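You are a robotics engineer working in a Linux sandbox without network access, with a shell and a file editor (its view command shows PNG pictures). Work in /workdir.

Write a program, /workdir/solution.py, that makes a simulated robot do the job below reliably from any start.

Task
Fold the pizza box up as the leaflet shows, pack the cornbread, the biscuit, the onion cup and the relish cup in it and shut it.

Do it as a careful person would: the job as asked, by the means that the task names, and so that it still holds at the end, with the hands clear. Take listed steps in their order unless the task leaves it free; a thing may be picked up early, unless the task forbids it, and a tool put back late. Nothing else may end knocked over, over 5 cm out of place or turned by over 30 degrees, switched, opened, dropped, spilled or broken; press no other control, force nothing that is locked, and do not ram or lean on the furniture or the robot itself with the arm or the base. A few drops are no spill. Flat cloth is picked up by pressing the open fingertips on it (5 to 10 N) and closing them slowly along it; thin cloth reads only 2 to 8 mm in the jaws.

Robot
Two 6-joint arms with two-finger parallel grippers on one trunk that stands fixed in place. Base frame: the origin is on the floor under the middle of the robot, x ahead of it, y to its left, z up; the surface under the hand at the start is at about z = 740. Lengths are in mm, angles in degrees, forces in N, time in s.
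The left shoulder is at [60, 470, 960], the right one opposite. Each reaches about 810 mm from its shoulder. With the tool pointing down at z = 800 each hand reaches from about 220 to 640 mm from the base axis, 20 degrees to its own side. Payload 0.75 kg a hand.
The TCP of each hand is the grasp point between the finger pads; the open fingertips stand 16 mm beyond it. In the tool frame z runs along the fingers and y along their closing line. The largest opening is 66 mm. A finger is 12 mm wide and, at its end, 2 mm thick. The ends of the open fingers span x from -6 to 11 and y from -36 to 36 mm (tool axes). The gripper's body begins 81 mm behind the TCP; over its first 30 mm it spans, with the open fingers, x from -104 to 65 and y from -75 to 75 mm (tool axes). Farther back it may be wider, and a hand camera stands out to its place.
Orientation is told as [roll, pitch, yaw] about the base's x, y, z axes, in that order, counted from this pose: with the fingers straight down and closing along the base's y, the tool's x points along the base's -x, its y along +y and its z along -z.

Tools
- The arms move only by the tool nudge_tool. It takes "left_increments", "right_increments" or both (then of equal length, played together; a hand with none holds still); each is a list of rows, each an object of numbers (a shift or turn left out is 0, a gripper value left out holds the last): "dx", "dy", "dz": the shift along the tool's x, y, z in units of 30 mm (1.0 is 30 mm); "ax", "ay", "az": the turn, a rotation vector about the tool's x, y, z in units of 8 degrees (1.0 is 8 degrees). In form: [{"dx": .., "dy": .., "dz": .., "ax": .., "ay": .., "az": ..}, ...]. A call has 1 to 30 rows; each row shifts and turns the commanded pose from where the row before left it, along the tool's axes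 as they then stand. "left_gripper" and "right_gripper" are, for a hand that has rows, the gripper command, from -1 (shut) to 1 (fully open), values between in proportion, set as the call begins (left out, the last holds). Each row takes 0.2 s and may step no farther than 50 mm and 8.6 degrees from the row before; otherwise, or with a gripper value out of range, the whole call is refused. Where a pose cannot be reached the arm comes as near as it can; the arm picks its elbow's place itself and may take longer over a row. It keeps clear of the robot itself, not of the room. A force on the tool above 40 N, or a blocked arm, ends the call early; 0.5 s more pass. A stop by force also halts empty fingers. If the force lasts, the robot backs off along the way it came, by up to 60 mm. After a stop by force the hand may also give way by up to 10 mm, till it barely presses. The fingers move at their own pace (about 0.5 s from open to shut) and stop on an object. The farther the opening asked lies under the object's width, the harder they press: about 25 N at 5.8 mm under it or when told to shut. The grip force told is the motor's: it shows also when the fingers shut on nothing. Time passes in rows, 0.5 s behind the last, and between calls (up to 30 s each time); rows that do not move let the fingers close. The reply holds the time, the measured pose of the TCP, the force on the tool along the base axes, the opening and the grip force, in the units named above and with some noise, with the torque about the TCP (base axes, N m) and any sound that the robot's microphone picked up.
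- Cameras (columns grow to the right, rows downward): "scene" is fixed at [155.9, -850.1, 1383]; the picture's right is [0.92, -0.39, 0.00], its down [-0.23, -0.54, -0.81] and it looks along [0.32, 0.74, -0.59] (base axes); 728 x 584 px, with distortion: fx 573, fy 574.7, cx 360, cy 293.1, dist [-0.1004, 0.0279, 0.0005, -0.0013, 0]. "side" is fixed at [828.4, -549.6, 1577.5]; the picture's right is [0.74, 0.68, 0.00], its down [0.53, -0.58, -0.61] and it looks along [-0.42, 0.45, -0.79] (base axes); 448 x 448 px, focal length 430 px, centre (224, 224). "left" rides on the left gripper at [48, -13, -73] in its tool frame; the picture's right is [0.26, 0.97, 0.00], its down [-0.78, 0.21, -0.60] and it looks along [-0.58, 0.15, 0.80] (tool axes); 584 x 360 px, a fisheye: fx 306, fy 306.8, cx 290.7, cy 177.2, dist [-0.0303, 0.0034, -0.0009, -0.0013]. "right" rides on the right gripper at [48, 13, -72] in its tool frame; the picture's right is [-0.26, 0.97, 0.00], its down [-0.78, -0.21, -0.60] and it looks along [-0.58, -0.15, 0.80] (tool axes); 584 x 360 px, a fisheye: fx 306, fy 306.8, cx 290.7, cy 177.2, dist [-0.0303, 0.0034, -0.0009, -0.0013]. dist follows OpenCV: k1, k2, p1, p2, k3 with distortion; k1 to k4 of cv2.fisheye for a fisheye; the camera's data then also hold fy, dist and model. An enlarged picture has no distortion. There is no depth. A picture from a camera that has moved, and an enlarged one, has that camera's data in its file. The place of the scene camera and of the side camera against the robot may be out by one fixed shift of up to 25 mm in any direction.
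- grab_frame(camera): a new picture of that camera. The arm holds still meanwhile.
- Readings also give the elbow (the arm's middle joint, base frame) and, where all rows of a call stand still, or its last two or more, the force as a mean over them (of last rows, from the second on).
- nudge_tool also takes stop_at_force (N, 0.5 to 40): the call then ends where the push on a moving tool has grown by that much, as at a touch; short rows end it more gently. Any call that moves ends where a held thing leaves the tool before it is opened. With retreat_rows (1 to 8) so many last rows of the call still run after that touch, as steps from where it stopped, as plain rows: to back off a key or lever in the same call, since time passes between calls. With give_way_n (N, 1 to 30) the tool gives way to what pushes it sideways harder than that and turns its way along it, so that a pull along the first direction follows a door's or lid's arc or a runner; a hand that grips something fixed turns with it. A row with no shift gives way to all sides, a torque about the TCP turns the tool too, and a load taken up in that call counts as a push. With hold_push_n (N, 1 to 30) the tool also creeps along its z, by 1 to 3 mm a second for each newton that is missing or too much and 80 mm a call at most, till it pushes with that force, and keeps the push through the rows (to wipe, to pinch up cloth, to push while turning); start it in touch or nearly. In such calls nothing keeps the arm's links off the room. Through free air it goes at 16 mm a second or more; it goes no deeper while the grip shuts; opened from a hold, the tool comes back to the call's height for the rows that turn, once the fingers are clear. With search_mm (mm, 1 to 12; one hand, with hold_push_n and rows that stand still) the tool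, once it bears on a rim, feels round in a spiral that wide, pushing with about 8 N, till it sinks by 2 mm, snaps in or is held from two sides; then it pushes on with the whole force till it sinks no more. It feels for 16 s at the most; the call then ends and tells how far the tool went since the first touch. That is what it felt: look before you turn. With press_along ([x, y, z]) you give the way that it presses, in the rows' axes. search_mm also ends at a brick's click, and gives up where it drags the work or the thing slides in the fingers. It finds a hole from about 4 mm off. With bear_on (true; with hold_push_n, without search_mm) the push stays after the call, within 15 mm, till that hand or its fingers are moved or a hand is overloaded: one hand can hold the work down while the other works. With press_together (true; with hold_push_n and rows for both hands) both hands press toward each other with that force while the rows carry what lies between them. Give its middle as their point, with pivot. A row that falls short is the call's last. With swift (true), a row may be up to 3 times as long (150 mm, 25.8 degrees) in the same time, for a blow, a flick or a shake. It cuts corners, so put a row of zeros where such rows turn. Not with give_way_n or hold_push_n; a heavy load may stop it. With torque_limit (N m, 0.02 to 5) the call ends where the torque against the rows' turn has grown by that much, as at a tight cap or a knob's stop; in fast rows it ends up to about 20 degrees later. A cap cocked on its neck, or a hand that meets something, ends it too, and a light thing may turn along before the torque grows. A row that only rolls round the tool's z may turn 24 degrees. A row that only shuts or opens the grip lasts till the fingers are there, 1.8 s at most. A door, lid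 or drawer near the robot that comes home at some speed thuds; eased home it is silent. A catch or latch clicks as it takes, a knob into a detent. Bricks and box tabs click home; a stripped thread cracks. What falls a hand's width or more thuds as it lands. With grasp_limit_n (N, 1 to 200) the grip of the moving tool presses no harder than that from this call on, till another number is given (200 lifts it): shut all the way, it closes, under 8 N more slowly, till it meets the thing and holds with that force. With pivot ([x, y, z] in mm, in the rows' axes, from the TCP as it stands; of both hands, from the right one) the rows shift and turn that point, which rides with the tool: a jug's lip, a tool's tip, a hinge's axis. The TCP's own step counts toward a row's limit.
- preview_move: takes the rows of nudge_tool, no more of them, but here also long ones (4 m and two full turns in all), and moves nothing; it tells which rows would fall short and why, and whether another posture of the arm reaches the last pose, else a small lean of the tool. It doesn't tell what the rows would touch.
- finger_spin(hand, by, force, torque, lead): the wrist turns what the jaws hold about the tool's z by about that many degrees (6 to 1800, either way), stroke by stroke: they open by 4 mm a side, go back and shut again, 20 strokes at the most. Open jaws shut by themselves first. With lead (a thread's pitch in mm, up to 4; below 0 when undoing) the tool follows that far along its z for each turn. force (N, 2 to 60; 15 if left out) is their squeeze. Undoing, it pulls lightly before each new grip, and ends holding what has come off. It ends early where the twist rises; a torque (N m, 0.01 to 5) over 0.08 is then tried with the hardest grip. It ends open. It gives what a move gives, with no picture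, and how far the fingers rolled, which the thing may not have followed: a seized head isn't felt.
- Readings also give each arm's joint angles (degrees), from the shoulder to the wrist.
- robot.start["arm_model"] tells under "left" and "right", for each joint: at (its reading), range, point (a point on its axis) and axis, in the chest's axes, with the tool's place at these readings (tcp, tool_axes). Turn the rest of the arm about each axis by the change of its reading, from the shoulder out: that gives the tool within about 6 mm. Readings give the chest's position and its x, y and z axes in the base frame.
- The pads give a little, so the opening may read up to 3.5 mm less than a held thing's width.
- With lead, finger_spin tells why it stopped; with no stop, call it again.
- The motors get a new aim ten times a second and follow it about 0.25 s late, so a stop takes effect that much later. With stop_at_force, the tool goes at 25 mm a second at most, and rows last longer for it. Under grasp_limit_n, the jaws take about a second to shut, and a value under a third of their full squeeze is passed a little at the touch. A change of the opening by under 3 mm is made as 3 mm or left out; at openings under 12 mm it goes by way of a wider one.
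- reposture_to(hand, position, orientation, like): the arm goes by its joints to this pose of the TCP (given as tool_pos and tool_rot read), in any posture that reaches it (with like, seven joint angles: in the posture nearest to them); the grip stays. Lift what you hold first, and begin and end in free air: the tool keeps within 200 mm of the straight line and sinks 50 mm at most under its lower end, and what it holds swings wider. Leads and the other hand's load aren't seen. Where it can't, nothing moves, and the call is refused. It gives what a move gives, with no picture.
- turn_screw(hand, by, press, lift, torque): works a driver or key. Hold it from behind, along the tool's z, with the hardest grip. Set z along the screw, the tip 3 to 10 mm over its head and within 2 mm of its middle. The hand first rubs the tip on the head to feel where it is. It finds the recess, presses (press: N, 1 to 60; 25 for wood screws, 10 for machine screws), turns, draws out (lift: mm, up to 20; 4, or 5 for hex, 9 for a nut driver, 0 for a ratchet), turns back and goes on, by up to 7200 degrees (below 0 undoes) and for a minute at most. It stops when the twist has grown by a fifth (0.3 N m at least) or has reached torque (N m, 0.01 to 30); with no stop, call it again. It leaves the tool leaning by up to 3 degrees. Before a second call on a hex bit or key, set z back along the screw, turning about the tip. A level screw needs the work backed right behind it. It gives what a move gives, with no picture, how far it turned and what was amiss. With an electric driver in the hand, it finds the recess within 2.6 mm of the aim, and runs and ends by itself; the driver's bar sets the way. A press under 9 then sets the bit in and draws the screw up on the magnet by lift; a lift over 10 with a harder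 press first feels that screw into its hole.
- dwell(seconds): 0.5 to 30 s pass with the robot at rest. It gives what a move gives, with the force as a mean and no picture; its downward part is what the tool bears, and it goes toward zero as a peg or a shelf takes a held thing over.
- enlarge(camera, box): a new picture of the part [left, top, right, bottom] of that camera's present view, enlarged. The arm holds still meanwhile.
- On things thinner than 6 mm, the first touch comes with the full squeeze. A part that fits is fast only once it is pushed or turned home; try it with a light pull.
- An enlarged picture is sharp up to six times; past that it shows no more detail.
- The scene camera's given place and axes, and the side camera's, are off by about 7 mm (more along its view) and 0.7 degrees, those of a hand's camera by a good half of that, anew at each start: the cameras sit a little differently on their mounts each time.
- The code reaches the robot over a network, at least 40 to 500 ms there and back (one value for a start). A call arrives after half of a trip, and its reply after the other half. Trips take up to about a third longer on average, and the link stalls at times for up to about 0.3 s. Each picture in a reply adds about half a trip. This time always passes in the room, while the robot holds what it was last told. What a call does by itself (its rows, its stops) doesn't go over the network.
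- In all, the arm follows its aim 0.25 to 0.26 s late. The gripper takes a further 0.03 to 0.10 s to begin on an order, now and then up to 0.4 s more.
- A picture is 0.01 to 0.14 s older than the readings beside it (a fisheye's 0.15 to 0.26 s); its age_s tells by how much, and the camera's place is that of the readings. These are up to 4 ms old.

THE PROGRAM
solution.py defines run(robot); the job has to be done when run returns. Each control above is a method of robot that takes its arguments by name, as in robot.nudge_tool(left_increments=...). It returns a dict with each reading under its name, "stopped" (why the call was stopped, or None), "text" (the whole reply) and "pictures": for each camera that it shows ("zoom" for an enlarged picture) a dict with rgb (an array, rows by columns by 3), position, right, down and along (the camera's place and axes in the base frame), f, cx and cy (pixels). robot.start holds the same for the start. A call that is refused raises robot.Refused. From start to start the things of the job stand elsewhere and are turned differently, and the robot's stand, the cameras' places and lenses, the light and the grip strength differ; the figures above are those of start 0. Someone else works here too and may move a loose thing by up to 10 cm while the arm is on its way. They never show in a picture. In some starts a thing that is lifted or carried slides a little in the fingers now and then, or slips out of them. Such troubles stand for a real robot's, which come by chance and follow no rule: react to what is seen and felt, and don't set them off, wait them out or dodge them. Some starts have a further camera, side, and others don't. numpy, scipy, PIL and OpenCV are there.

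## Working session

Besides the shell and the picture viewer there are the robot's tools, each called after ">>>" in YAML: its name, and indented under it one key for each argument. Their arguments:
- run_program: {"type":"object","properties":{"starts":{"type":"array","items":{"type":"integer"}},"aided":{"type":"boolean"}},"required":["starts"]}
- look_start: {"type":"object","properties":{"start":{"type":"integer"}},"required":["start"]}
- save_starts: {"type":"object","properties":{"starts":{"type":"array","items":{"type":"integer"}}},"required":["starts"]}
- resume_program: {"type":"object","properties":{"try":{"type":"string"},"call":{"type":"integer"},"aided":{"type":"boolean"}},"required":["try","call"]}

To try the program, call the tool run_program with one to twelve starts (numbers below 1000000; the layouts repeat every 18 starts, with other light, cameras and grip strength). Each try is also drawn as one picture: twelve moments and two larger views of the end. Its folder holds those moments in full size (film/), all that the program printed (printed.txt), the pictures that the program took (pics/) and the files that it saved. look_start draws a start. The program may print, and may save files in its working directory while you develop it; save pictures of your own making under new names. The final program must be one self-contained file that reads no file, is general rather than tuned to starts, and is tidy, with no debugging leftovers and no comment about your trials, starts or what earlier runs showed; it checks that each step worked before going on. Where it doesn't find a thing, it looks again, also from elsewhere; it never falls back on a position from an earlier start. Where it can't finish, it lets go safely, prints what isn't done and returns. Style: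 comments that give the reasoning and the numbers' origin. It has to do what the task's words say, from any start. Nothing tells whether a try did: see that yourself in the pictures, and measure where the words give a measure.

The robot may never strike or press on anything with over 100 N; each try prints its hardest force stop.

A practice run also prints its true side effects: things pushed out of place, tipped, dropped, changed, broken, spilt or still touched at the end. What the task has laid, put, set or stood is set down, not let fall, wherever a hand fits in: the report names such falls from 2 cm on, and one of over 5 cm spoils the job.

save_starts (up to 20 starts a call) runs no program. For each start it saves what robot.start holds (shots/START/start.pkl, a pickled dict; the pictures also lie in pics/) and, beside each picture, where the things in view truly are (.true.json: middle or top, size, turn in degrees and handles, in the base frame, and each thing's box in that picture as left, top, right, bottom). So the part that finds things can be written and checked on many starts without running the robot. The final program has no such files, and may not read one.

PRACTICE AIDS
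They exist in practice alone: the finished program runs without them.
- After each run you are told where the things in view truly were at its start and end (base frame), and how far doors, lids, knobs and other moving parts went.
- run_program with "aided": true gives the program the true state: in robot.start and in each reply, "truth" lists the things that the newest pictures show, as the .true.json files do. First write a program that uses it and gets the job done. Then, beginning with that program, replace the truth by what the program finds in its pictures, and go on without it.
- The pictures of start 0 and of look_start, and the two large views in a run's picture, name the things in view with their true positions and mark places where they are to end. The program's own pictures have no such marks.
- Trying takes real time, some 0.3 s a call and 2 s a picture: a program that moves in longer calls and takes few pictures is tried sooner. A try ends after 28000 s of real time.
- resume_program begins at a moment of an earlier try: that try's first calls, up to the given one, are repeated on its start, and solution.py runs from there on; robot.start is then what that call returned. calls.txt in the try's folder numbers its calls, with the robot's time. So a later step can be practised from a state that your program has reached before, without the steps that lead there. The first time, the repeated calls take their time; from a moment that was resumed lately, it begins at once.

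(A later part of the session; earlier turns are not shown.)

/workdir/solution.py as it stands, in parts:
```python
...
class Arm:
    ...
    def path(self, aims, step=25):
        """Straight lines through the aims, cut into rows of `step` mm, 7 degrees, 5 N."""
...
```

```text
truly, at the start (base frame, mm): pizza box middle [494.0, -31.0, 753.0], turned 179.0 degrees; cornbread middle [381.0, 284.0, 770.0], turned -88.0 degrees; pizza box inside top [494.0, -33.0, 755.0], turned 179.0 degrees; biscuit middle [461.0, 283.0, 769.0], turned 89.0 degrees; onion cup middle [539.0, 282.0, 770.0], turned 89.0 degrees; relish cup middle [618.0, 280.0, 770.0], turned 89.0 degrees; pizza box right side middle [376.0, -29.0, 753.0], turned to 0.0 degrees (shut 90.0, open 0.0); pizza box right front ear middle [378.0, 93.0, 753.0], turned to -0.0 degrees (shut 90.0, open 0.0); pizza box right back ear middle [374.0, -152.0, 753.0], turned to 0.0 degrees (shut 90.0, open 0.0); black packing board middle [493.0, -53.0, 746.0], turned -91.0 degrees; pizza box front wall middle [496.0, 92.0, 753.0], turned to -0.0 degrees (shut 90.0, open 0.0); pizza box wall top middle [496.0, 122.0, 753.0], turned to -0.0 degrees (shut 90.0, open 0.0); pizza box back wall middle [492.0, -154.0, 753.0], turned to -0.0 degrees (shut 90.0, open 0.0); pizza box inner wall middle [497.0, 151.0, 753.0], turned to 0.0 degrees (shut 90.0, open 0.0); sheet pan middle [499.0, 282.0, 757.0], turned -91.0 degrees; pizza box left side middle [612.0, -33.0, 753.0], turned to 0.0 degrees (shut 90.0, open 0.0)
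truly, at the end (base frame, mm): pizza box wall top middle [385.0, 45.0, 806.0], turned to 94.8 degrees (shut 90.0, open 0.0); pizza box front wall middle [385.0, 48.0, 780.0], turned to 89.5 degrees (shut 90.0, open 0.0); pizza box inner wall middle [385.0, 41.0, 780.0], turned to 84.4 degrees (shut 90.0, open 0.0); pizza box lid flap middle [385.0, 37.0, 779.0], turned to 85.9 degrees (shut 90.0, open 0.0); sheet pan middle [498.0, 283.0, 757.0], turned -91.0 degrees; pizza box lid middle [387.0, -56.0, 804.0], turned to 93.9 degrees (shut 90.0, open 0.0); pizza box right side middle [295.0, -50.0, 780.0], turned to 89.8 degrees (shut 90.0, open 0.0); pizza box left lid wing middle [472.0, -52.0, 783.0], turned to 94.4 degrees (shut 90.0, open 0.0); pizza box left side middle [478.0, -47.0, 780.0], turned to 89.8 degrees (shut 90.0, open 0.0); pizza box back wall middle [388.0, -146.0, 780.0], turned to 87.7 degrees (shut 90.0, open 0.0); black packing board middle [493.0, -52.0, 746.0], turned -91.0 degrees
truly, parts that move: pizza box right side turns from 90 (shut) to 0 (open) degrees: 0 at the start, -0.2 to 137.8 on the way, 89.8 at the end; pizza box right front ear turns from 90 (shut) to 0 (open) degrees: -0 at the start, -4.6 to 145 on the way, 89.6 at the end; pizza box right back ear turns from 90 (shut) to 0 (open) degrees: 0 at the start, -4.8 to 150.8 on the way, 89 at the end; pizza box front wall turns from 90 (shut) to 0 (open) degrees: -0 at the start, -7.9 to 90.4 on the way, 89.5 at the end; pizza box wall top turns from 90 (shut) to 0 (open) degrees: -0 at the start, -0.2 to 95 on the way, 94.8 at the end; pizza box back wall turns from 90 (shut) to 0 (open) degrees: -0 at the start, -0 to 87.7 on the way, 87.7 at the end; pizza box inner wall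 turns from 90 (shut) to 0 (open) degrees: 0 at the start, 0 to 108.5 on the way, 84.4 at the end; pizza box left side turns from 90 (shut) to 0 (open) degrees: 0 at the start, 0 to 138.1 on the way, 89.8 at the end
The box is folded, packed and shut.

start 2010: the program ran to its end; ended at 1304 s after 751 calls; force stops 0; side effects: none; picture: runs/074_start2010/film.png
truly, at the start (base frame, mm): pizza box middle [408.0, -102.0, 754.0], turned 180.0 degrees; cornbread middle [305.0, 183.0, 774.0], turned -78.0 degrees; pizza box inside top [408.0, -104.0, 755.0], turned 180.0 degrees; biscuit middle [379.0, 199.0, 769.0], turned 102.0 degrees; onion cup middle [452.0, 222.0, 773.0], turned 101.0 degrees; relish cup middle [528.0, 209.0, 766.0], turned 89.0 degrees; sheet pan middle [434.0, 251.0, 757.0], turned -65.0 degrees; pizza box right side middle [289.0, -102.0, 754.0], turned to -0.0 degrees (shut 90.0, open 0.0); black packing board middle [408.0, -124.0, 746.0], turned -90.0 degrees; pizza box right back ear middle [289.0, -224.0, 753.0], turned to 0.0 degrees (shut 90.0, open 0.0); pizza box back wall middle [407.0, -225.0, 753.0], turned to 0.0 degrees (shut 90.0, open 0.0); pizza box inner wall middle [408.0, 81.0, 753.0], turned to 0.0 degrees (shut 90.0, open 0.0); pizza box right front ear middle [290.0, 21.0, 754.0], turned to -0.0 degrees (shut 90.0, open 0.0); pizza box front wall middle [408.0, 21.0, 754.0], turned to -0.0 degrees (shut 90.0, open 0.0); pizza box wall top middle [408.0, 51.0, 754.0], turned to 0.0 degrees (shut 90.0, open 0.0); pizza box left side middle [526.0, -102.0, 754.0], turned to -0.0 degrees (shut 90.0, open 0.0)
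truly, at the end (base frame, mm): pizza box wall top middle [378.0, 38.0, 806.0], turned to 93.8 degrees (shut 90.0, open 0.0); pizza box front wall middle [378.0, 41.0, 780.0], turned to 89.5 degrees (shut 90.0, open 0.0); sheet pan middle [433.0, 252.0, 757.0], turned -65.0 degrees; pizza box inner wall middle [378.0, 34.0, 780.0], turned to 85.4 degrees (shut 90.0, open 0.0); pizza box lid flap middle [378.0, 29.0, 782.0], turned to 86.7 degrees (shut 90.0, open 0.0); pizza box lid middle [379.0, -63.0, 805.0], turned to 93.1 degrees (shut 90.0, open 0.0); pizza box right lid wing middle [292.0, -60.0, 784.0], turned to 91.6 degrees (shut 90.0, open 0.0); pizza box right side middle [287.0, -57.0, 780.0], turned to 89.8 degrees (shut 90.0, open 0.0); pizza box left lid wing middle [464.0, -59.0, 784.0], turned to 94.5 degrees (shut 90.0, open 0.0); pizza box left side middle [470.0, -55.0, 780.0], turned to 89.8 degrees (shut 90.0, open 0.0); pizza box back wall middle [379.0, -153.0, 780.0], turned to 87.7 degrees (shut 90.0, open 0.0); black packing board middle [407.0, -123.0, 746.0], turned -90.0 degrees
truly, parts that move: pizza box right side turns from 90 (shut) to 0 (open) degrees: -0 at the start, -0 to 138.1 on the way, 89.8 at the end; pizza box right back ear turns from 90 (shut) to 0 (open) degrees: 0 at the start, -5.2 to 150.3 on the way, 89.5 at the end; pizza box back wall turns from 90 (shut) to 0 (open) degrees: 0 at the start, 0 to 87.7 on the way, 87.7 at the end; pizza box inner wall turns from 90 (shut) to 0 (open) degrees: 0 at the start, 0 to 110.9 on the way, 85.4 at the end; pizza box right front ear turns from 90 (shut) to 0 (open) degrees: -0 at the start, -5.1 to 146.8 on the way, 89.6 at the end; pizza box front wall turns from 90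 (shut) to 0 (open) degrees: -0 at the start, -6.9 to 90.5 on the way, 89.5 at the end; pizza box wall top turns from 90 (shut) to 0 (open) degrees: 0 at the start, -0.3 to 95.1 on the way, 93.8 at the end; pizza box left side turns from 90 (shut) to 0 (open) degrees: -0 at the start, -0 to 138.5 on the way, 89.8 at the end
The box is folded, packed and shut.

start 2011: the program ran to its end; ended at 1219 s after 734 calls; force stops 0; side effects: none; picture: runs/074_start2011/film.png
truly, at the start (base frame, mm): pizza box middle [444.0, -143.0, 754.0], turned -180.0 degrees; cornbread middle [326.0, 169.0, 770.0], turned -87.0 degrees; pizza box inside top [444.0, -145.0, 755.0], turned -180.0 degrees; biscuit middle [405.0, 174.0, 769.0], turned 89.0 degrees; onion cup middle [482.0, 194.0, 770.0], turned 78.0 degrees; relish cup middle [533.0, 170.0, 774.0], turned 80.0 degrees; pizza box right side middle [326.0, -144.0, 754.0], turned to 0.0 degrees (shut 90.0, open 0.0); black packing board middle [444.0, -165.0, 746.0], turned -90.0 degrees; pizza box right back ear middle [326.0, -266.0, 753.0], turned to 0.0 degrees (shut 90.0, open 0.0); pizza box back wall middle [444.0, -267.0, 753.0], turned to 0.0 degrees (shut 90.0, open 0.0); pizza box right front ear middle [326.0, -21.0, 754.0], turned to -0.0 degrees (shut 90.0, open 0.0); pizza box front wall middle [444.0, -20.0, 754.0], turned to -0.0 degrees (shut 90.0, open 0.0); pizza box left side middle [562.0, -143.0, 754.0], turned to -0.0 degrees (shut 90.0, open 0.0); pizza box wall top middle [444.0, 10.0, 754.0], turned to 0.0 degrees (shut 90.0, open 0.0); pizza box left back ear middle [562.0, -266.0, 753.0], turned to 0.0 degrees (shut 90.0, open 0.0); pizza box inner wall middle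 [443.0, 39.0, 753.0], turned to 0.0 degrees (shut 90.0, open 0.0)
truly, at the end (base frame, mm): pizza box wall top middle [371.0, 33.0, 806.0], turned to 94.8 degrees (shut 90.0, open 0.0); sheet pan middle [421.0, 200.0, 757.0], turned -84.0 degrees; pizza box front wall middle [371.0, 37.0, 780.0], turned to 89.5 degrees (shut 90.0, open 0.0); pizza box inner wall middle [371.0, 29.0, 780.0], turned to 84.4 degrees (shut 90.0, open 0.0); pizza box lid flap middle [371.0, 25.0, 781.0], turned to 86.4 degrees (shut 90.0, open 0.0); pizza box lid middle [373.0, -67.0, 805.0], turned to 93.4 degrees (shut 90.0, open 0.0); pizza box right side middle [281.0, -62.0, 780.0], turned to 89.8 degrees (shut 90.0, open 0.0); pizza box left lid wing middle [458.0, -63.0, 784.0], turned to 95.1 degrees (shut 90.0, open 0.0); pizza box left side middle [464.0, -59.0, 780.0], turned to 89.8 degrees (shut 90.0, open 0.0); pizza box back wall middle [375.0, -158.0, 780.0], turned to 87.7 degrees (shut 90.0, open 0.0); black packing board middle [443.0, -165.0, 746.0], turned -90.0 degrees
truly, parts that move: pizza box right side turns from 90 (shut) to 0 (open) degrees: 0 at the start, 0 to 137.7 on the way, 89.8 at the end; pizza box right back ear turns from 90 (shut) to 0 (open) degrees: 0 at the start, -4.7 to 150.3 on the way, 88.7 at the end; pizza box back wall turns from 90 (shut) to 0 (open) degrees: 0 at the start, 0 to 89 on the way, 87.7 at the end; pizza box right front ear turns from 90 (shut) to 0 (open) degrees: -0 at the start, -4.5 to 145.8 on the way, 89.6 at the end; pizza box front wall turns from 90 (shut) to 0 (open) degrees: -0 at the start, -7.8 to 90.4 on the way, 89.5 at the end; pizza box left side turns from 90 (shut) to 0 (open) degrees: -0 at the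 start, -0 to 138.7 on the way, 89.8 at the end; pizza box wall top turns from 90 (shut) to 0 (open) degrees: 0 at the start, -0.1 to 95 on the way, 94.8 at the end; pizza box left back ear turns from 90 (shut) to 0 (open) degrees: 0 at the start, -6.1 to 150.6 on the way, 89.5 at the end
The box is folded, packed and shut.

start 2012: the program ran to its end; ended at 1215 s after 732 calls; force stops 0; side effects: none; picture: runs/074_start2012/film.png
truly, at the start (base frame, mm): pizza box middle [441.0, -165.0, 753.0], turned 179.0 degrees; cornbread middle [328.0, 150.0, 766.0], turned -88.0 degrees; pizza box inside top [441.0, -167.0, 755.0], turned 179.0 degrees; biscuit middle [408.0, 149.0, 765.0], turned 89.0 degrees; onion cup middle [488.0, 168.0, 770.0], turned 89.0 degrees; relish cup middle [565.0, 165.0, 770.0], turned 89.0 degrees; pizza box right side middle [323.0, -163.0, 753.0], turned to 0.0 degrees (shut 90.0, open 0.0); black packing board middle [440.0, -187.0, 746.0], turned -91.0 degrees; pizza box right back ear middle [321.0, -286.0, 753.0], turned to 0.0 degrees (shut 90.0, open 0.0); pizza box back wall middle [439.0, -288.0, 753.0], turned to -0.0 degrees (shut 90.0, open 0.0); pizza box right front ear middle [325.0, -41.0, 753.0], turned to -0.0 degrees (shut 90.0, open 0.0); pizza box front wall middle [443.0, -42.0, 753.0], turned to -0.0 degrees (shut 90.0, open 0.0); pizza box left side middle [559.0, -167.0, 753.0], turned to 0.0 degrees (shut 90.0, open 0.0); pizza box wall top middle [443.0, -12.0, 753.0], turned to -0.0 degrees (shut 90.0, open 0.0); pizza box left back ear middle [557.0, -289.0, 753.0], turned to 0.0 degrees (shut 90.0, open 0.0); pizza box inner wall middle [444.0, 18.0, 753.0], turned to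 0.0 degrees (shut 90.0, open 0.0)
truly, at the end (base frame, mm): pizza box wall top middle [381.0, 34.0, 806.0], turned to 94.7 degrees (shut 90.0, open 0.0); pizza box front wall middle [381.0, 37.0, 780.0], turned to 89.5 degrees (shut 90.0, open 0.0); sheet pan middle [460.0, 214.0, 757.0], turned 50.0 degrees; pizza box inner wall middle [381.0, 30.0, 780.0], turned to 84.5 degrees (shut 90.0, open 0.0); pizza box lid flap middle [381.0, 26.0, 782.0], turned to 86.8 degrees (shut 90.0, open 0.0); pizza box lid middle [380.0, -67.0, 805.0], turned to 93.0 degrees (shut 90.0, open 0.0); pizza box right lid wing middle [294.0, -62.0, 784.0], turned to 93.4 degrees (shut 90.0, open 0.0); pizza box right side middle [288.0, -58.0, 780.0], turned to 89.8 degrees (shut 90.0, open 0.0); pizza box left lid wing middle [465.0, -65.0, 785.0], turned to 95.3 degrees (shut 90.0, open 0.0); pizza box left side middle [472.0, -61.0, 780.0], turned to 89.8 degrees (shut 90.0, open 0.0); pizza box back wall middle [379.0, -157.0, 780.0], turned to 87.7 degrees (shut 90.0, open 0.0); black packing board middle [440.0, -186.0, 746.0], turned -91.0 degrees; pizza box right back ear middle [316.0, -152.0, 780.0], turned to 89.5 degrees (shut 90.0, open 0.0)
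truly, parts that move: pizza box right side turns from 90 (shut) to 0 (open) degrees: 0 at the start, 0 to 138.1 on the way, 89.8 at the end; pizza box right back ear turns from 90 (shut) to 0 (open) degrees: 0 at the start, -5.3 to 150.9 on the way, 89.5 at the end; pizza box back wall turns from 90 (shut) to 0 (open) degrees: -0 at the start, -0 to 90.5 on the way, 87.7 at the end; pizza box right front ear turns from 90 (shut) to 0 (open) degrees: -0 at the start, -5.1 to 145.7 on the way, 89.6 at the end; pizza box front wall turns from 90 (shut) to 0 (open) degrees: -0 at the start, -7.5 to 90.4 on the way, 89.5 at the end; pizza box left side turns from 90 (shut) to 0 (open) degrees: 0 at the start, 0 to 138.5 on the way, 89.8 at the end; pizza box wall top turns from 90 (shut) to 0 (open) degrees: -0 at the start, -0.2 to 95 on the way, 94.7 at the end; pizza box left back ear turns from 90 (shut) to 0 (open) degrees: 0 at the start, -5.9 to 149.6 on the way, 89.5 at the end
The box is folded, packed and shut.

start 2014: the program ran to its end; ended at 1333 s after 774 calls; force stops 0; side effects: none; picture: runs/074_start2014/film.png
truly, at the start (base frame, mm): pizza box middle [447.0, -47.0, 753.0], turned -179.0 degrees; cornbread middle [324.0, 264.0, 766.0], turned -86.0 degrees; pizza box inside top [447.0, -49.0, 755.0], turned -179.0 degrees; biscuit middle [404.0, 266.0, 765.0], turned 91.0 degrees; onion cup middle [485.0, 271.0, 775.0], turned 92.0 degrees; relish cup middle [562.0, 268.0, 770.0], turned 91.0 degrees; pizza box right side middle [329.0, -49.0, 753.0], turned to -0.0 degrees (shut 90.0, open 0.0); pizza box right front ear middle [327.0, 74.0, 753.0], turned to 0.0 degrees (shut 90.0, open 0.0); black packing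 board middle [447.0, -69.0, 746.0], turned -89.0 degrees; pizza box front wall middle [445.0, 76.0, 753.0], turned to 0.0 degrees (shut 90.0, open 0.0); pizza box right back ear middle [330.0, -171.0, 753.0], turned to 0.0 degrees (shut 90.0, open 0.0); pizza box wall top middle [444.0, 106.0, 753.0], turned to 0.0 degrees (shut 90.0, open 0.0); pizza box back wall middle [448.0, -170.0, 753.0], turned to -0.0 degrees (shut 90.0, open 0.0); pizza box inner wall middle [444.0, 135.0, 753.0], turned to 0.0 degrees (shut 90.0, open 0.0); pizza box left side middle [565.0, -45.0, 753.0], turned to -0.0 degrees (shut 90.0, open 0.0); sheet pan middle [483.0, 325.0, 757.0], turned -119.0 degrees
truly, at the end (base frame, mm): pizza box wall top middle [378.0, 37.0, 806.0], turned to 94.8 degrees (shut 90.0, open 0.0); pizza box front wall middle [378.0, 40.0, 780.0], turned to 89.5 degrees (shut 90.0, open 0.0); pizza box lid flap middle [378.0, 29.0, 785.0], turned to 87.5 degrees (shut 90.0, open 0.0); pizza box inner wall middle [378.0, 33.0, 780.0], turned to 84.4 degrees (shut 90.0, open 0.0); sheet pan middle [483.0, 325.0, 757.0], turned -119.0 degrees; pizza box lid middle [379.0, -64.0, 807.0], turned to 92.2 degrees (shut 90.0, open 0.0); pizza box right lid wing middle [294.0, -61.0, 786.0], turned to 93.9 degrees (shut 90.0, open 0.0); pizza box right side middle [288.0, -57.0, 780.0], turned to 89.8 degrees (shut 90.0, open 0.0); pizza box left lid wing middle [464.0, -59.0, 786.0], turned to 96.4 degrees (shut 90.0, open 0.0); pizza box left side middle [471.0, -55.0, 780.0], turned to 89.8 degrees (shut 90.0, open 0.0); pizza box back wall middle [380.0, -154.0, 780.0], turned to 87.6 degrees (shut 90.0, open 0.0); black packing board middle [447.0, -69.0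, 746.0], turned -89.0 degrees
truly, parts that move: pizza box right side turns from 90 (shut) to 0 (open) degrees: -0 at the start, -0 to 137.9 on the way, 89.8 at the end; pizza box right front ear turns from 90 (shut) to 0 (open) degrees: 0 at the start, -4.8 to 145.8 on the way, 89.6 at the end; pizza box front wall turns from 90 (shut) to 0 (open) degrees: 0 at the start, -8.3 to 90.4 on the way, 89.5 at the end; pizza box right back ear turns from 90 (shut) to 0 (open) degrees: 0 at the start, -5 to 151 on the way, 89.5 at the end; pizza box wall top turns from 90 (shut) to 0 (open) degrees: 0 at the start, -0.2 to 95 on the way, 94.8 at the end; pizza box back wall turns from 90 (shut) to 0 (open) degrees: -0 at the start, -0 to 87.6 on the way, 87.6 at the end; pizza box inner wall turns from 90 (shut) to 0 (open) degrees: 0 at the start, 0 to 110.6 on the way, 84.4 at the end; pizza box left side turns from 90 (shut) to 0 (open) degrees: -0 at the start, -0 to 138.7 on the way, 89.8 at the end
The box is folded, packed and shut.

start 2015: the program ran to its end; ended at 1536 s after 750 calls; force stops 0; side effects: none; picture: runs/074_start2015/film.png
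truly, at the start (base frame, mm): pizza box middle [440.0, -195.0, 753.0], turned -180.0 degrees; cornbread middle [319.0, 116.0, 766.0], turned -88.0 degrees; pizza box inside top [440.0, -197.0, 755.0], turned -180.0 degrees; biscuit middle [399.0, 137.0, 775.0], turned 90.0 degrees; onion cup middle [483.0, 164.0, 770.0], turned 83.0 degrees; relish cup middle [550.0, 137.0, 773.0], turned 84.0 degrees; sheet pan middle [418.0, 188.0, 757.0], turned 79.0 degrees; pizza box right side middle [321.0, -196.0, 753.0], turned to 0.0 degrees (shut 90.0, open 0.0); black packing board middle [440.0, -217.0, 746.0], turned -90.0 degrees; pizza box right front ear middle [321.0, -73.0, 753.0], turned to -0.0 degrees (shut 90.0, open 0.0); pizza box front wall middle [439.0, -72.0, 753.0], turned to -0.0 degrees (shut 90.0, open 0.0); pizza box right back ear middle [322.0, -318.0, 753.0], turned to 0.0 degrees (shut 90.0, open 0.0); pizza box back wall middle [440.0, -318.0, 753.0], turned to 0.0 degrees (shut 90.0, open 0.0); pizza box inner wall middle [438.0, -12.0, 753.0], turned to 0.0 degrees (shut 90.0, open 0.0); pizza box wall top middle [438.0, -42.0, 753.0], turned to 0.0 degrees (shut 90.0, open 0.0); pizza box left side middle [558.0, -194.0, 753.0], turned to 0.0 degrees (shut 90.0, open 0.0)
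truly, at the end (base frame, mm): pizza box wall top middle [381.0, 24.0, 806.0], turned to 94.0 degrees (shut 90.0, open 0.0); sheet pan middle [417.0, 189.0, 757.0], turned 79.0 degrees; pizza box front wall middle [381.0, 28.0, 780.0], turned to 89.5 degrees (shut 90.0, open 0.0); pizza box inner wall middle [381.0, 21.0, 780.0], turned to 85.2 degrees (shut 90.0, open 0.0); pizza box lid flap middle [381.0, 16.0, 780.0], turned to 86.2 degrees (shut 90.0, open 0.0); pizza box lid middle [383.0, -76.0, 804.0], turned to 93.6 degrees (shut 90.0, open 0.0); pizza box right lid wing middle [296.0, -74.0, 783.0], turned to 92.0 degrees (shut 90.0, open 0.0); pizza box right side middle [291.0, -71.0, 780.0], turned to 89.8 degrees (shut 90.0, open 0.0); pizza box left lid wing middle [468.0, -72.0, 784.0], turned to 95.2 degrees (shut 90.0, open 0.0); pizza box left side middle [474.0, -68.0, 780.0], turned to 89.8 degrees (shut 90.0, open 0.0); black packing board middle [439.0, -216.0, 746.0], turned -90.0 degrees; pizza box back wall middle [384.0, -167.0, 780.0], turned to 87.7 degrees (shut 90.0, open 0.0); pizza box right back ear middle [322.0, -164.0, 780.0], turned to 89.5 degrees (shut 90.0, open 0.0)
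truly, parts that move: pizza box right side turns from 90 (shut) to 0 (open) degrees: 0 at the start, 0 to 137.8 on the way, 89.8 at the end; pizza box right front ear turns from 90 (shut) to 0 (open) degrees: -0 at the start, -4.6 to 145.4 on the way, 89.6 at the end; pizza box front wall turns from 90 (shut) to 0 (open) degrees: -0 at the start, -7.4 to 92.6 on the way, 89.5 at the end; pizza box right back ear turns from 90 (shut) to 0 (open) degrees: 0 at the start, -4.8 to 151.4 on the way, 89.5 at the end; pizza box back wall turns from 90 (shut) to 0 (open) degrees: 0 at the start, 0 to 90.5 on the way, 87.7 at the end; pizza box inner wall turns from 90 (shut) to 0 (open) degrees: 0 at the start, 0 to 109.1 on the way, 85.2 at the end; pizza box wall top turns from 90 (shut) to 0 (open) degrees: 0 at the start, 0 to 95.1 on the way, 94 at the end; pizza box left side turns from 90 (shut) to 0 (open) degrees: 0 at the start, 0 to 138.4 on the way, 89.8 at the end
The box is folded, packed and shut.
```

```bash
cd /workdir; ls runs/074_start1998/film; ls runs/074_start1998/pics | grep png | tail -14; cat > /tmp/a.py <<'E'
import glob,os,cv2,numpy as np
A=[];B=[]
for d in sorted(glob.glob('/workdir/runs/074*')):
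    fs=sorted(glob.glob(d+'/pics/*left.png'),key=lambda f:int(os.path.basename(f).split('_')[0]))
    for L,f in ((A,fs[-3]),(B,fs[-1])):
        im=cv2.resize(cv2.imread(f)[0:260,130:450],(400,325),interpolation=cv2.INTER_CUBIC);cv2.putText(im,d[-4:],(5,20),0,.7,(0,255,0),2);L.append(im)
for L,n in ((A,'a'),(B,'b')): cv2.imwrite(f'/tmp/{n}.png',np.vstack([np.hstack(L[i:i+4]) for i in (0,4,8)]))
E
python3 /tmp/a.py
```

```text
00_0s.png
01_138s.png
02_370s.png
03_546s.png
04_793s.png
05_909s.png
06_976s.png
07_1108s.png
08_1161s.png
09_1200s.png
10_1233s.png
11_1290s.png
755_scene.png
756_side.png
757_left.png
762_scene.png
763_side.png
764_left.png
765_right.png
768_scene.png
769_side.png
770_left.png
793_scene.png
794_side.png
795_left.png
796_right.png
```

View /tmp/a.png

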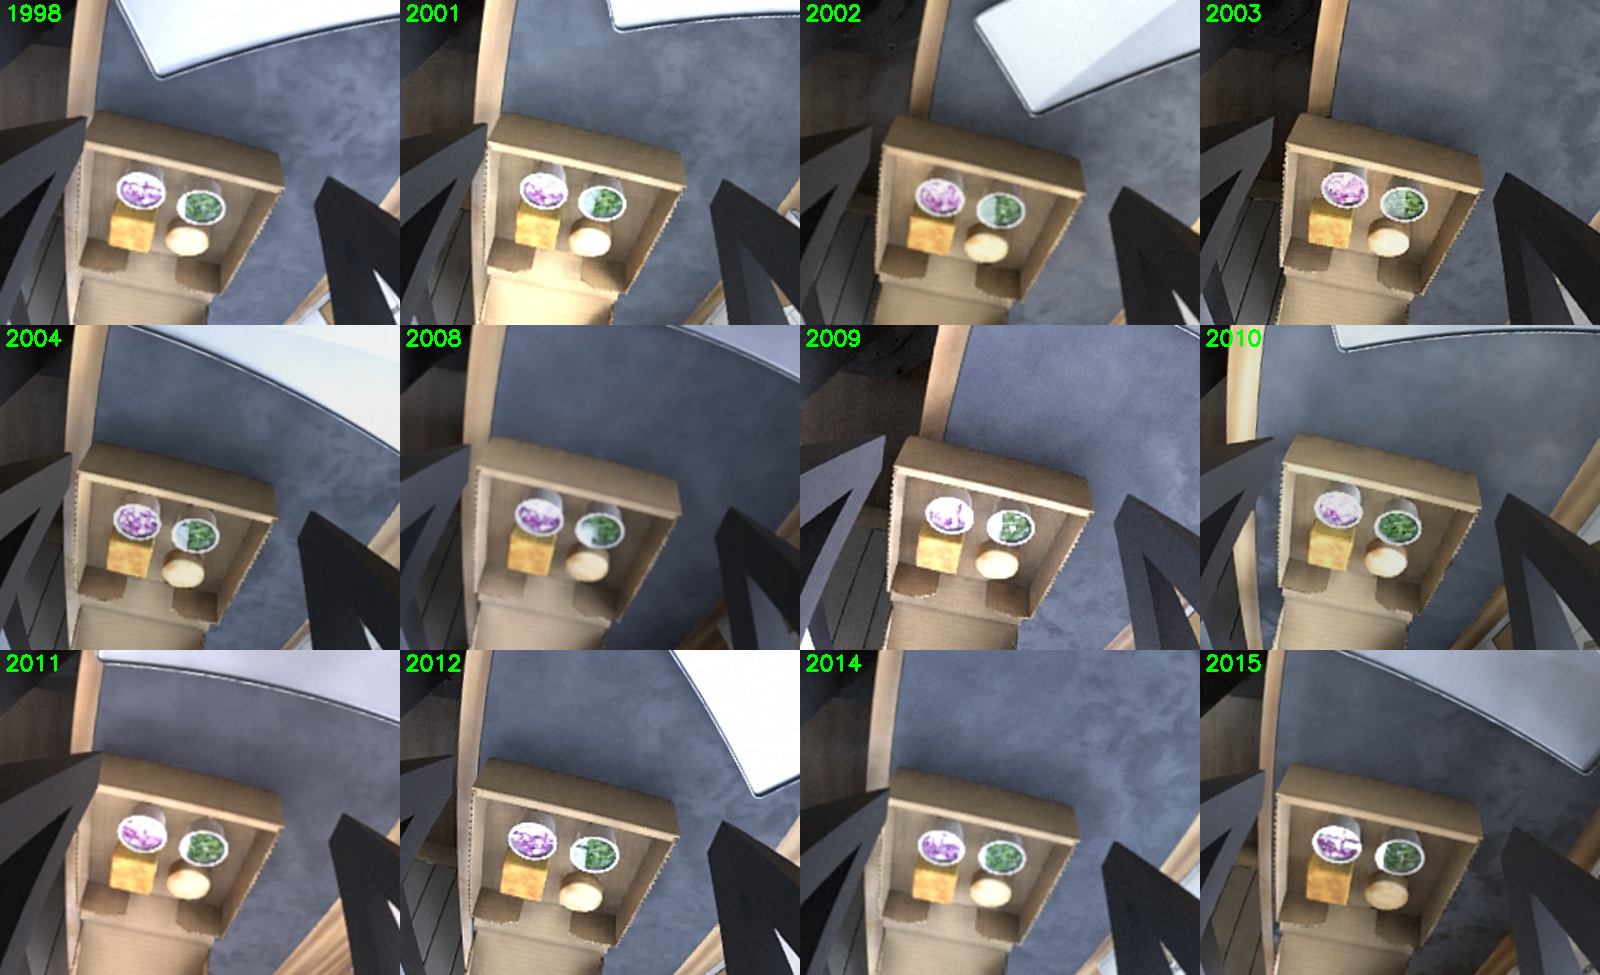

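View /tmp/b.png

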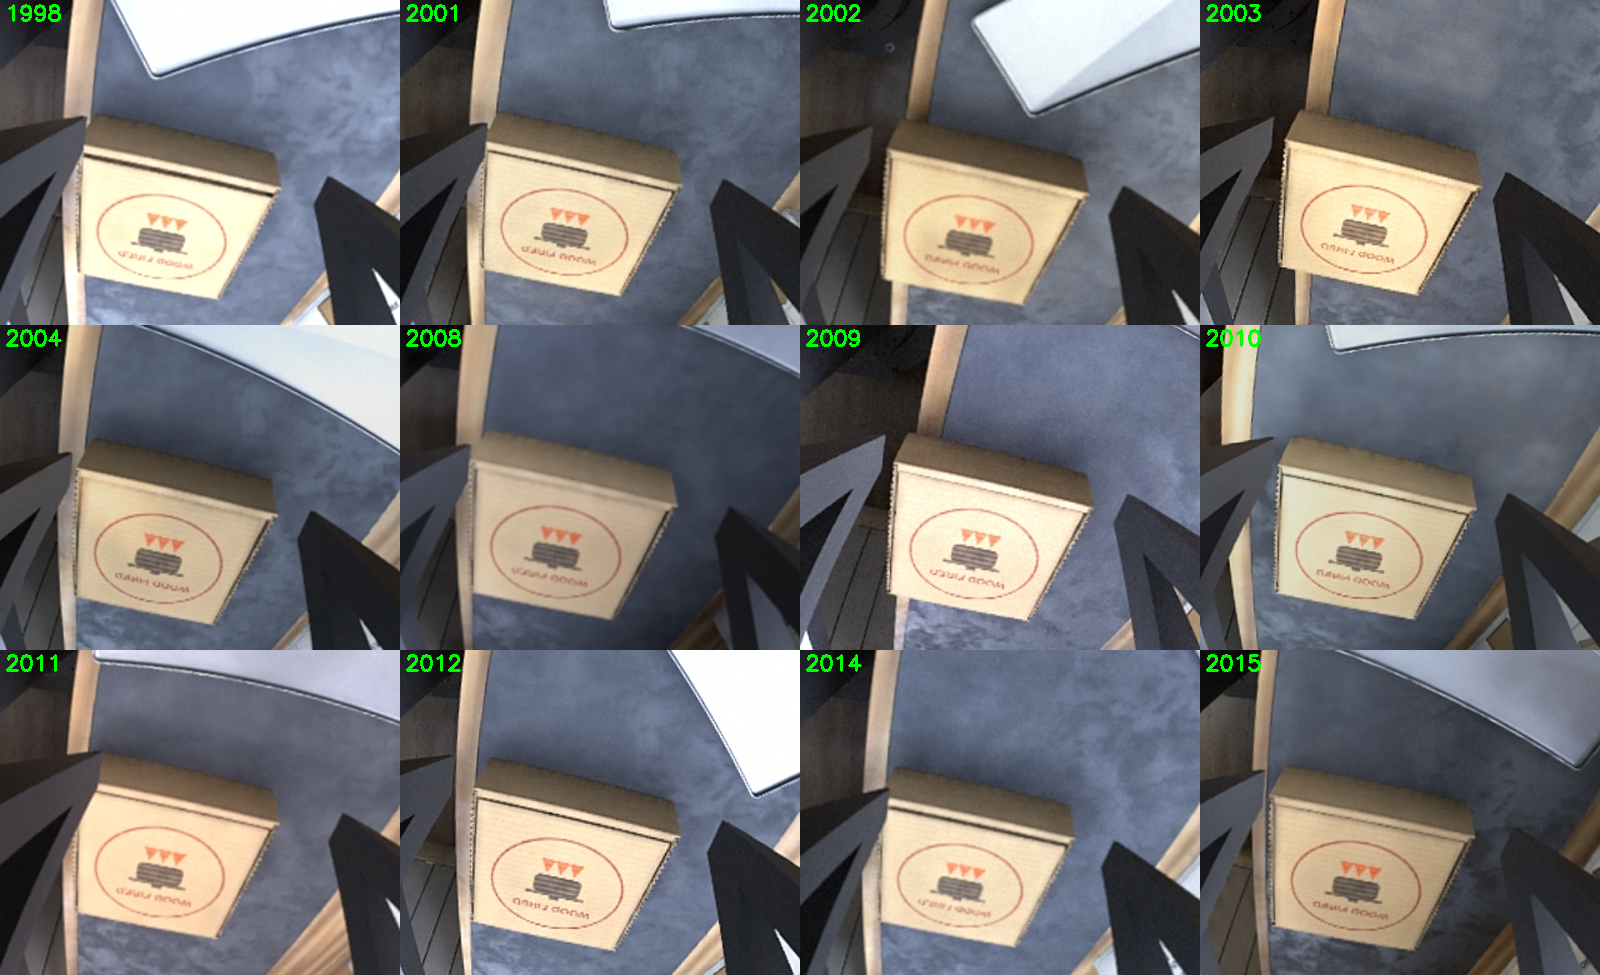

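View /workdir/runs/074_start1998/film.png

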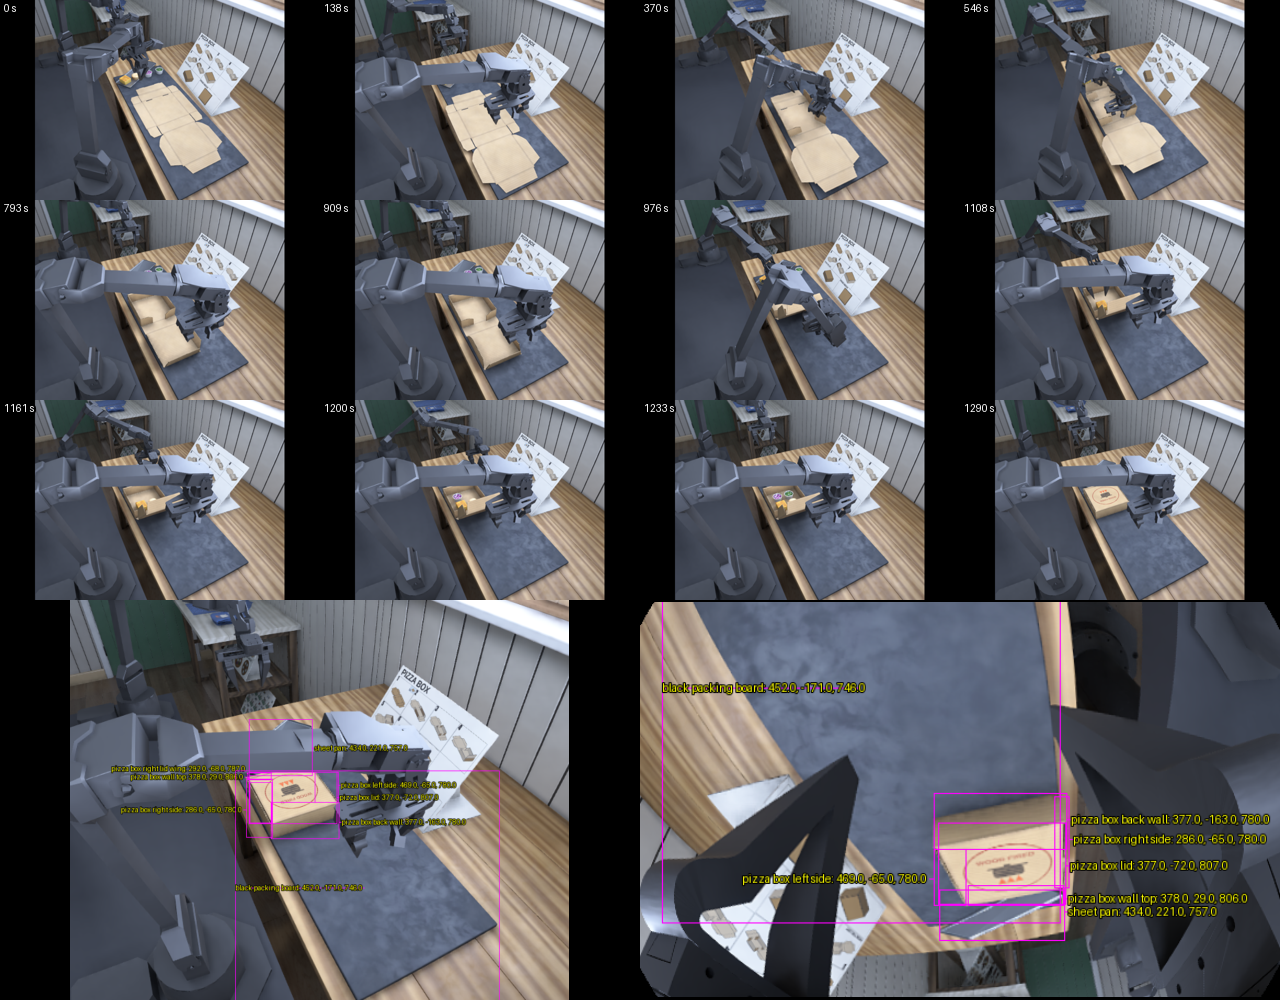

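```bash
cd /workdir; for d in runs/074*; do echo -n "$d:$(ls $d/pics | grep -c side.png) "; done; echo; cmp solution.py keep/solution_v2.py; grep -n -i "truth\|trial\|start [0-9]\|debug\|open(\|pickle\|imwrite" solution.py; python3 -c "print([(s,s%18) for s in (3007,3008,3009,3010,3012,3013,3014,3015,3021,3023,3027,3041)])"
```

```text
runs/074_start1998:61 runs/074_start2001:60 runs/074_start2002:62 runs/074_start2003:62 runs/074_start2004:61 runs/074_start2008:59 runs/074_start2009:59 runs/074_start2010:61 runs/074_start2011:59 runs/074_start2012:59 runs/074_start2014:65 runs/074_start2015:61 
747:        def merit(trial):
748:            met, outline = self.agreement(views, trial, reach)
749:            return (met - np.where(outline, 0.5, 0.4)).sum() - norm(trial.values - box.values) / 30
[(3007, 1), (3008, 2), (3009, 3), (3010, 4), (3012, 6), (3013, 7), (3014, 8), (3015, 9), (3021, 15), (3023, 17), (3027, 3), (3041, 17)]
```

>>> run_program:
  starts: [3007,3008,3009,3010,3012,3013,3014,3015,3021,3023,3027,3041]

```text
start 3007: the program ran to its end; ended at 1376 s after 792 calls; force stops 0; side effects: none; picture: runs/075_start3007/film.png
truly, at the start (base frame, mm): pizza box middle [438.0, -76.0, 753.0], turned 180.0 degrees; cornbread middle [323.0, 236.0, 776.0], turned -88.0 degrees; pizza box inside top [438.0, -78.0, 755.0], turned 180.0 degrees; biscuit middle [397.0, 241.0, 769.0], turned 91.0 degrees; onion cup middle [481.0, 237.0, 766.0], turned 90.0 degrees; relish cup middle [560.0, 236.0, 766.0], turned 90.0 degrees; pizza box right side middle [319.0, -75.0, 753.0], turned to 0.0 degrees (shut 90.0, open 0.0); pizza box right front ear middle [321.0, 47.0, 753.0], turned to -0.0 degrees (shut 90.0, open 0.0); black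 packing board middle [437.0, -98.0, 746.0], turned -90.0 degrees; pizza box front wall middle [439.0, 47.0, 753.0], turned to 0.0 degrees (shut 90.0, open 0.0); pizza box wall top middle [439.0, 77.0, 754.0], turned to 0.0 degrees (shut 90.0, open 0.0); pizza box right back ear middle [319.0, -198.0, 753.0], turned to 0.0 degrees (shut 90.0, open 0.0); pizza box inner wall middle [439.0, 106.0, 754.0], turned to 0.0 degrees (shut 90.0, open 0.0); pizza box back wall middle [437.0, -200.0, 753.0], turned to 0.0 degrees (shut 90.0, open 0.0); pizza box left side middle [556.0, -77.0, 753.0], turned to 0.0 degrees (shut 90.0, open 0.0); pizza box left front ear middle [557.0, 45.0, 753.0], turned to -0.0 degrees (shut 90.0, open 0.0)
truly, at the end (base frame, mm): pizza box middle [384.0, -50.0, 753.0], turned 180.0 degrees; pizza box wall top middle [384.0, 44.0, 806.0], turned to 94.8 degrees (shut 90.0, open 0.0); pizza box front wall middle [384.0, 47.0, 780.0], turned to 89.5 degrees (shut 90.0, open 0.0); pizza box inner wall middle [384.0, 40.0, 780.0], turned to 84.4 degrees (shut 90.0, open 0.0); pizza box lid flap middle [384.0, 36.0, 781.0], turned to 86.5 degrees (shut 90.0, open 0.0); sheet pan middle [442.0, 336.0, 756.0], turned 139.0 degrees; pizza box lid middle [384.0, -57.0, 805.0], turned to 93.3 degrees (shut 90.0, open 0.0); pizza box right lid wing middle [298.0, -54.0, 784.0], turned to 92.5 degrees (shut 90.0, open 0.0); pizza box right side middle [292.0, -50.0, 780.0], turned to 89.8 degrees (shut 90.0, open 0.0); pizza box left side middle [475.0, -50.0, 780.0], turned to 89.8 degrees (shut 90.0, open 0.0); pizza box back wall middle [384.0, -147.0, 780.0], turned to 87.7 degrees (shut 90.0, open 0.0); pizza box right back ear middle [321.0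, -143.0, 780.0], turned to 89.5 degrees (shut 90.0, open 0.0); black packing board middle [437.0, -98.0, 746.0], turned -90.0 degrees
truly, parts that move: pizza box right side turns from 90 (shut) to 0 (open) degrees: 0 at the start, 0 to 138.3 on the way, 89.8 at the end; pizza box right front ear turns from 90 (shut) to 0 (open) degrees: -0 at the start, -5.5 to 146.4 on the way, 89.6 at the end; pizza box front wall turns from 90 (shut) to 0 (open) degrees: 0 at the start, -7.7 to 90.4 on the way, 89.5 at the end; pizza box wall top turns from 90 (shut) to 0 (open) degrees: 0 at the start, -0.2 to 95 on the way, 94.8 at the end; pizza box right back ear turns from 90 (shut) to 0 (open) degrees: 0 at the start, -5.7 to 151.3 on the way, 89.5 at the end; pizza box inner wall turns from 90 (shut) to 0 (open) degrees: 0 at the start, 0 to 110.1 on the way, 84.4 at the end; pizza box back wall turns from 90 (shut) to 0 (open) degrees: 0 at the start, 0 to 87.7 on the way, 87.7 at the end; pizza box left side turns from 90 (shut) to 0 (open) degrees: 0 at the start, 0 to 138.4 on the way, 89.8 at the end
Trouble (pack the onion cup): the onion cup is not in the hand
The box is folded, packed and shut.

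start 3008: the program ran to its end; ended at 1532 s after 768 calls; force stops 0; side effects: none; picture: runs/075_start3008/film.png
truly, at the start (base frame, mm): pizza box middle [446.0, -103.0, 753.0], turned -179.0 degrees; cornbread middle [321.0, 208.0, 766.0], turned -86.0 degrees; pizza box inside top [446.0, -105.0, 755.0], turned -179.0 degrees; biscuit middle [401.0, 209.0, 765.0], turned 91.0 degrees; onion cup middle [480.0, 211.0, 766.0], turned 91.0 degrees; relish cup middle [561.0, 217.0, 775.0], turned 92.0 degrees; sheet pan middle [469.0, 303.0, 757.0], turned 69.0 degrees; pizza box inner wall middle [442.0, 79.0, 753.0], turned to 0.0 degrees (shut 90.0, open 0.0); pizza box right side middle [328.0, -106.0, 753.0], turned to -0.0 degrees (shut 90.0, open 0.0); pizza box wall top middle [443.0, 50.0, 753.0], turned to 0.0 degrees (shut 90.0, open 0.0); pizza box right front ear middle [325.0, 17.0, 753.0], turned to 0.0 degrees (shut 90.0, open 0.0); pizza box front wall middle [443.0, 20.0, 753.0], turned to 0.0 degrees (shut 90.0, open 0.0); pizza box right back ear middle [330.0, -228.0, 753.0], turned to 0.0 degrees (shut 90.0, open 0.0); black packing board middle [446.0, -125.0, 746.0], turned -89.0 degrees; pizza box left front ear middle [561.0, 22.0, 753.0], turned to 0.0 degrees (shut 90.0, open 0.0); pizza box back wall middle [448.0, -226.0, 753.0], turned to -0.0 degrees (shut 90.0, open 0.0)
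truly, at the end (base frame, mm): pizza box wall top middle [379.0, 38.0, 806.0], turned to 94.1 degrees (shut 90.0, open 0.0); pizza box front wall middle [379.0, 41.0, 780.0], turned to 89.5 degrees (shut 90.0, open 0.0); pizza box inner wall middle [379.0, 34.0, 780.0], turned to 85.1 degrees (shut 90.0, open 0.0); sheet pan middle [469.0, 304.0, 756.0], turned 69.0 degrees; pizza box lid middle [380.0, -63.0, 803.0], turned to 94.2 degrees (shut 90.0, open 0.0); pizza box right side middle [288.0, -57.0, 780.0], turned to 89.8 degrees (shut 90.0, open 0.0); pizza box right lid wing middle [294.0, -61.0, 782.0], turned to 94.1 degrees (shut 90.0, open 0.0); pizza box left lid wing middle [465.0, -60.0, 782.0], turned to 94.5 degrees (shut 90.0, open 0.0); pizza box left side middle [471.0, -55.0, 780.0], turned to 89.8 degrees (shut 90.0, open 0.0); pizza box back wall middle [380.0, -154.0, 780.0], turned to 87.8 degrees (shut 90.0, open 0.0); black packing board middle [446.0, -124.0, 746.0], turned -89.0 degrees
truly, parts that move: pizza box inner wall turns from 90 (shut) to 0 (open) degrees: 0 at the start, 0 to 110.3 on the way, 85.1 at the end; pizza box right side turns from 90 (shut) to 0 (open) degrees: -0 at the start, -0.2 to 138 on the way, 89.8 at the end; pizza box wall top turns from 90 (shut) to 0 (open) degrees: 0 at the start, -0.2 to 95 on the way, 94.1 at the end; pizza box right front ear turns from 90 (shut) to 0 (open) degrees: 0 at the start, -5.1 to 145.8 on the way, 89.6 at the end; pizza box front wall turns from 90 (shut) to 0 (open) degrees: 0 at the start, -7.4 to 90.4 on the way, 89.5 at the end; pizza box right back ear turns from 90 (shut) to 0 (open) degrees: 0 at the start, -5.2 to 150.8 on the way, 89.5 at the end; pizza box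 left front ear turns from 90 (shut) to 0 (open) degrees: 0 at the start, -5.8 to 144.8 on the way, 89.6 at the end; pizza box back wall turns from 90 (shut) to 0 (open) degrees: -0 at the start, -0 to 90.5 on the way, 87.8 at the end
The box is folded, packed and shut.

start 3009: the program ran to its end; ended at 1414 s after 785 calls; force stops 0; side effects: none; picture: runs/075_start3009/film.png
truly, at the start (base frame, mm): pizza box middle [449.0, -138.0, 753.0], turned 180.0 degrees; cornbread middle [328.0, 174.0, 772.0], turned -86.0 degrees; pizza box inside top [449.0, -140.0, 755.0], turned 180.0 degrees; biscuit middle [409.0, 179.0, 775.0], turned 88.0 degrees; onion cup middle [491.0, 175.0, 766.0], turned 90.0 degrees; relish cup middle [570.0, 175.0, 766.0], turned 90.0 degrees; pizza box right side middle [331.0, -138.0, 753.0], turned to 0.0 degrees (shut 90.0, open 0.0); pizza box right front ear middle [332.0, -15.0, 753.0], turned to -0.0 degrees (shut 90.0, open 0.0); pizza box right back ear middle [331.0, -260.0, 753.0], turned to 0.0 degrees (shut 90.0, open 0.0); pizza box inner wall middle [450.0, 44.0, 754.0], turned to 0.0 degrees (shut 90.0, open 0.0); black packing board middle [449.0, -160.0, 746.0], turned -90.0 degrees; pizza box front wall middle [450.0, -15.0, 753.0], turned to 0.0 degrees (shut 90.0, open 0.0); sheet pan middle [487.0, 272.0, 757.0], turned 117.0 degrees; pizza box wall top middle [450.0, 15.0, 754.0], turned to 0.0 degrees (shut 90.0, open 0.0); pizza box back wall middle [449.0, -261.0, 753.0], turned to 0.0 degrees (shut 90.0, open 0.0); pizza box right lid wing middle [341.0, -383.0, 753.0], turned to -0.0 degrees (shut 90.0, open 0.0)
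truly, at the end (base frame, mm): pizza box wall top middle [376.0, 45.0, 806.0], turned to 94.1 degrees (shut 90.0, open 0.0); pizza box front wall middle [376.0, 49.0, 780.0], turned to 89.5 degrees (shut 90.0, open 0.0); pizza box inner wall middle [376.0, 42.0, 780.0], turned to 85.1 degrees (shut 90.0, open 0.0); pizza box lid flap middle [376.0, 37.0, 781.0], turned to 86.3 degrees (shut 90.0, open 0.0); sheet pan middle [487.0, 273.0, 756.0], turned 117.0 degrees; pizza box lid middle [376.0, -55.0, 805.0], turned to 93.4 degrees (shut 90.0, open 0.0); pizza box right lid wing middle [291.0, -52.0, 784.0], turned to 95.3 degrees (shut 90.0, open 0.0); pizza box right side middle [284.0, -48.0, 780.0], turned to 89.8 degrees (shut 90.0, open 0.0); pizza box left side middle [468.0, -48.0, 780.0], turned to 89.8 degrees (shut 90.0, open 0.0); pizza box back wall middle [376.0, -146.0, 780.0], turned to 87.7 degrees (shut 90.0, open 0.0); black packing board middle [449.0, -159.0, 746.0], turned -90.0 degrees
truly, parts that move: pizza box right side turns from 90 (shut) to 0 (open) degrees: 0 at the start, 0 to 137.6 on the way, 89.8 at the end; pizza box right front ear turns from 90 (shut) to 0 (open) degrees: -0 at the start, -4.4 to 145.6 on the way, 89.6 at the end; pizza box right back ear turns from 90 (shut) to 0 (open) degrees: 0 at the start, -4.6 to 151.1 on the way, 89.5 at the end; pizza box inner wall turns from 90 (shut) to 0 (open) degrees: 0 at the start, 0 to 110.4 on the way, 85.1 at the end; pizza box front wall turns from 90 (shut) to 0 (open) degrees: 0 at the start, -7 to 90.4 on the way, 89.5 at the end; pizza box wall top turns from 90 (shut) to 0 (open) degrees: 0 at the start, -0.1 to 95 on the way, 94.1 at the end; pizza box back wall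 turns from 90 (shut) to 0 (open) degrees: 0 at the start, 0 to 90.3 on the way, 87.7 at the end; pizza box right lid wing turns from 90 (shut) to 0 (open) degrees: -0 at the start, -0 to 160 on the way, 95.3 at the end
The box is folded, packed and shut.

start 3010: the program ran to its end; ended at 1412 s after 819 calls; force stops 0; side effects: none; picture: runs/075_start3010/film.png
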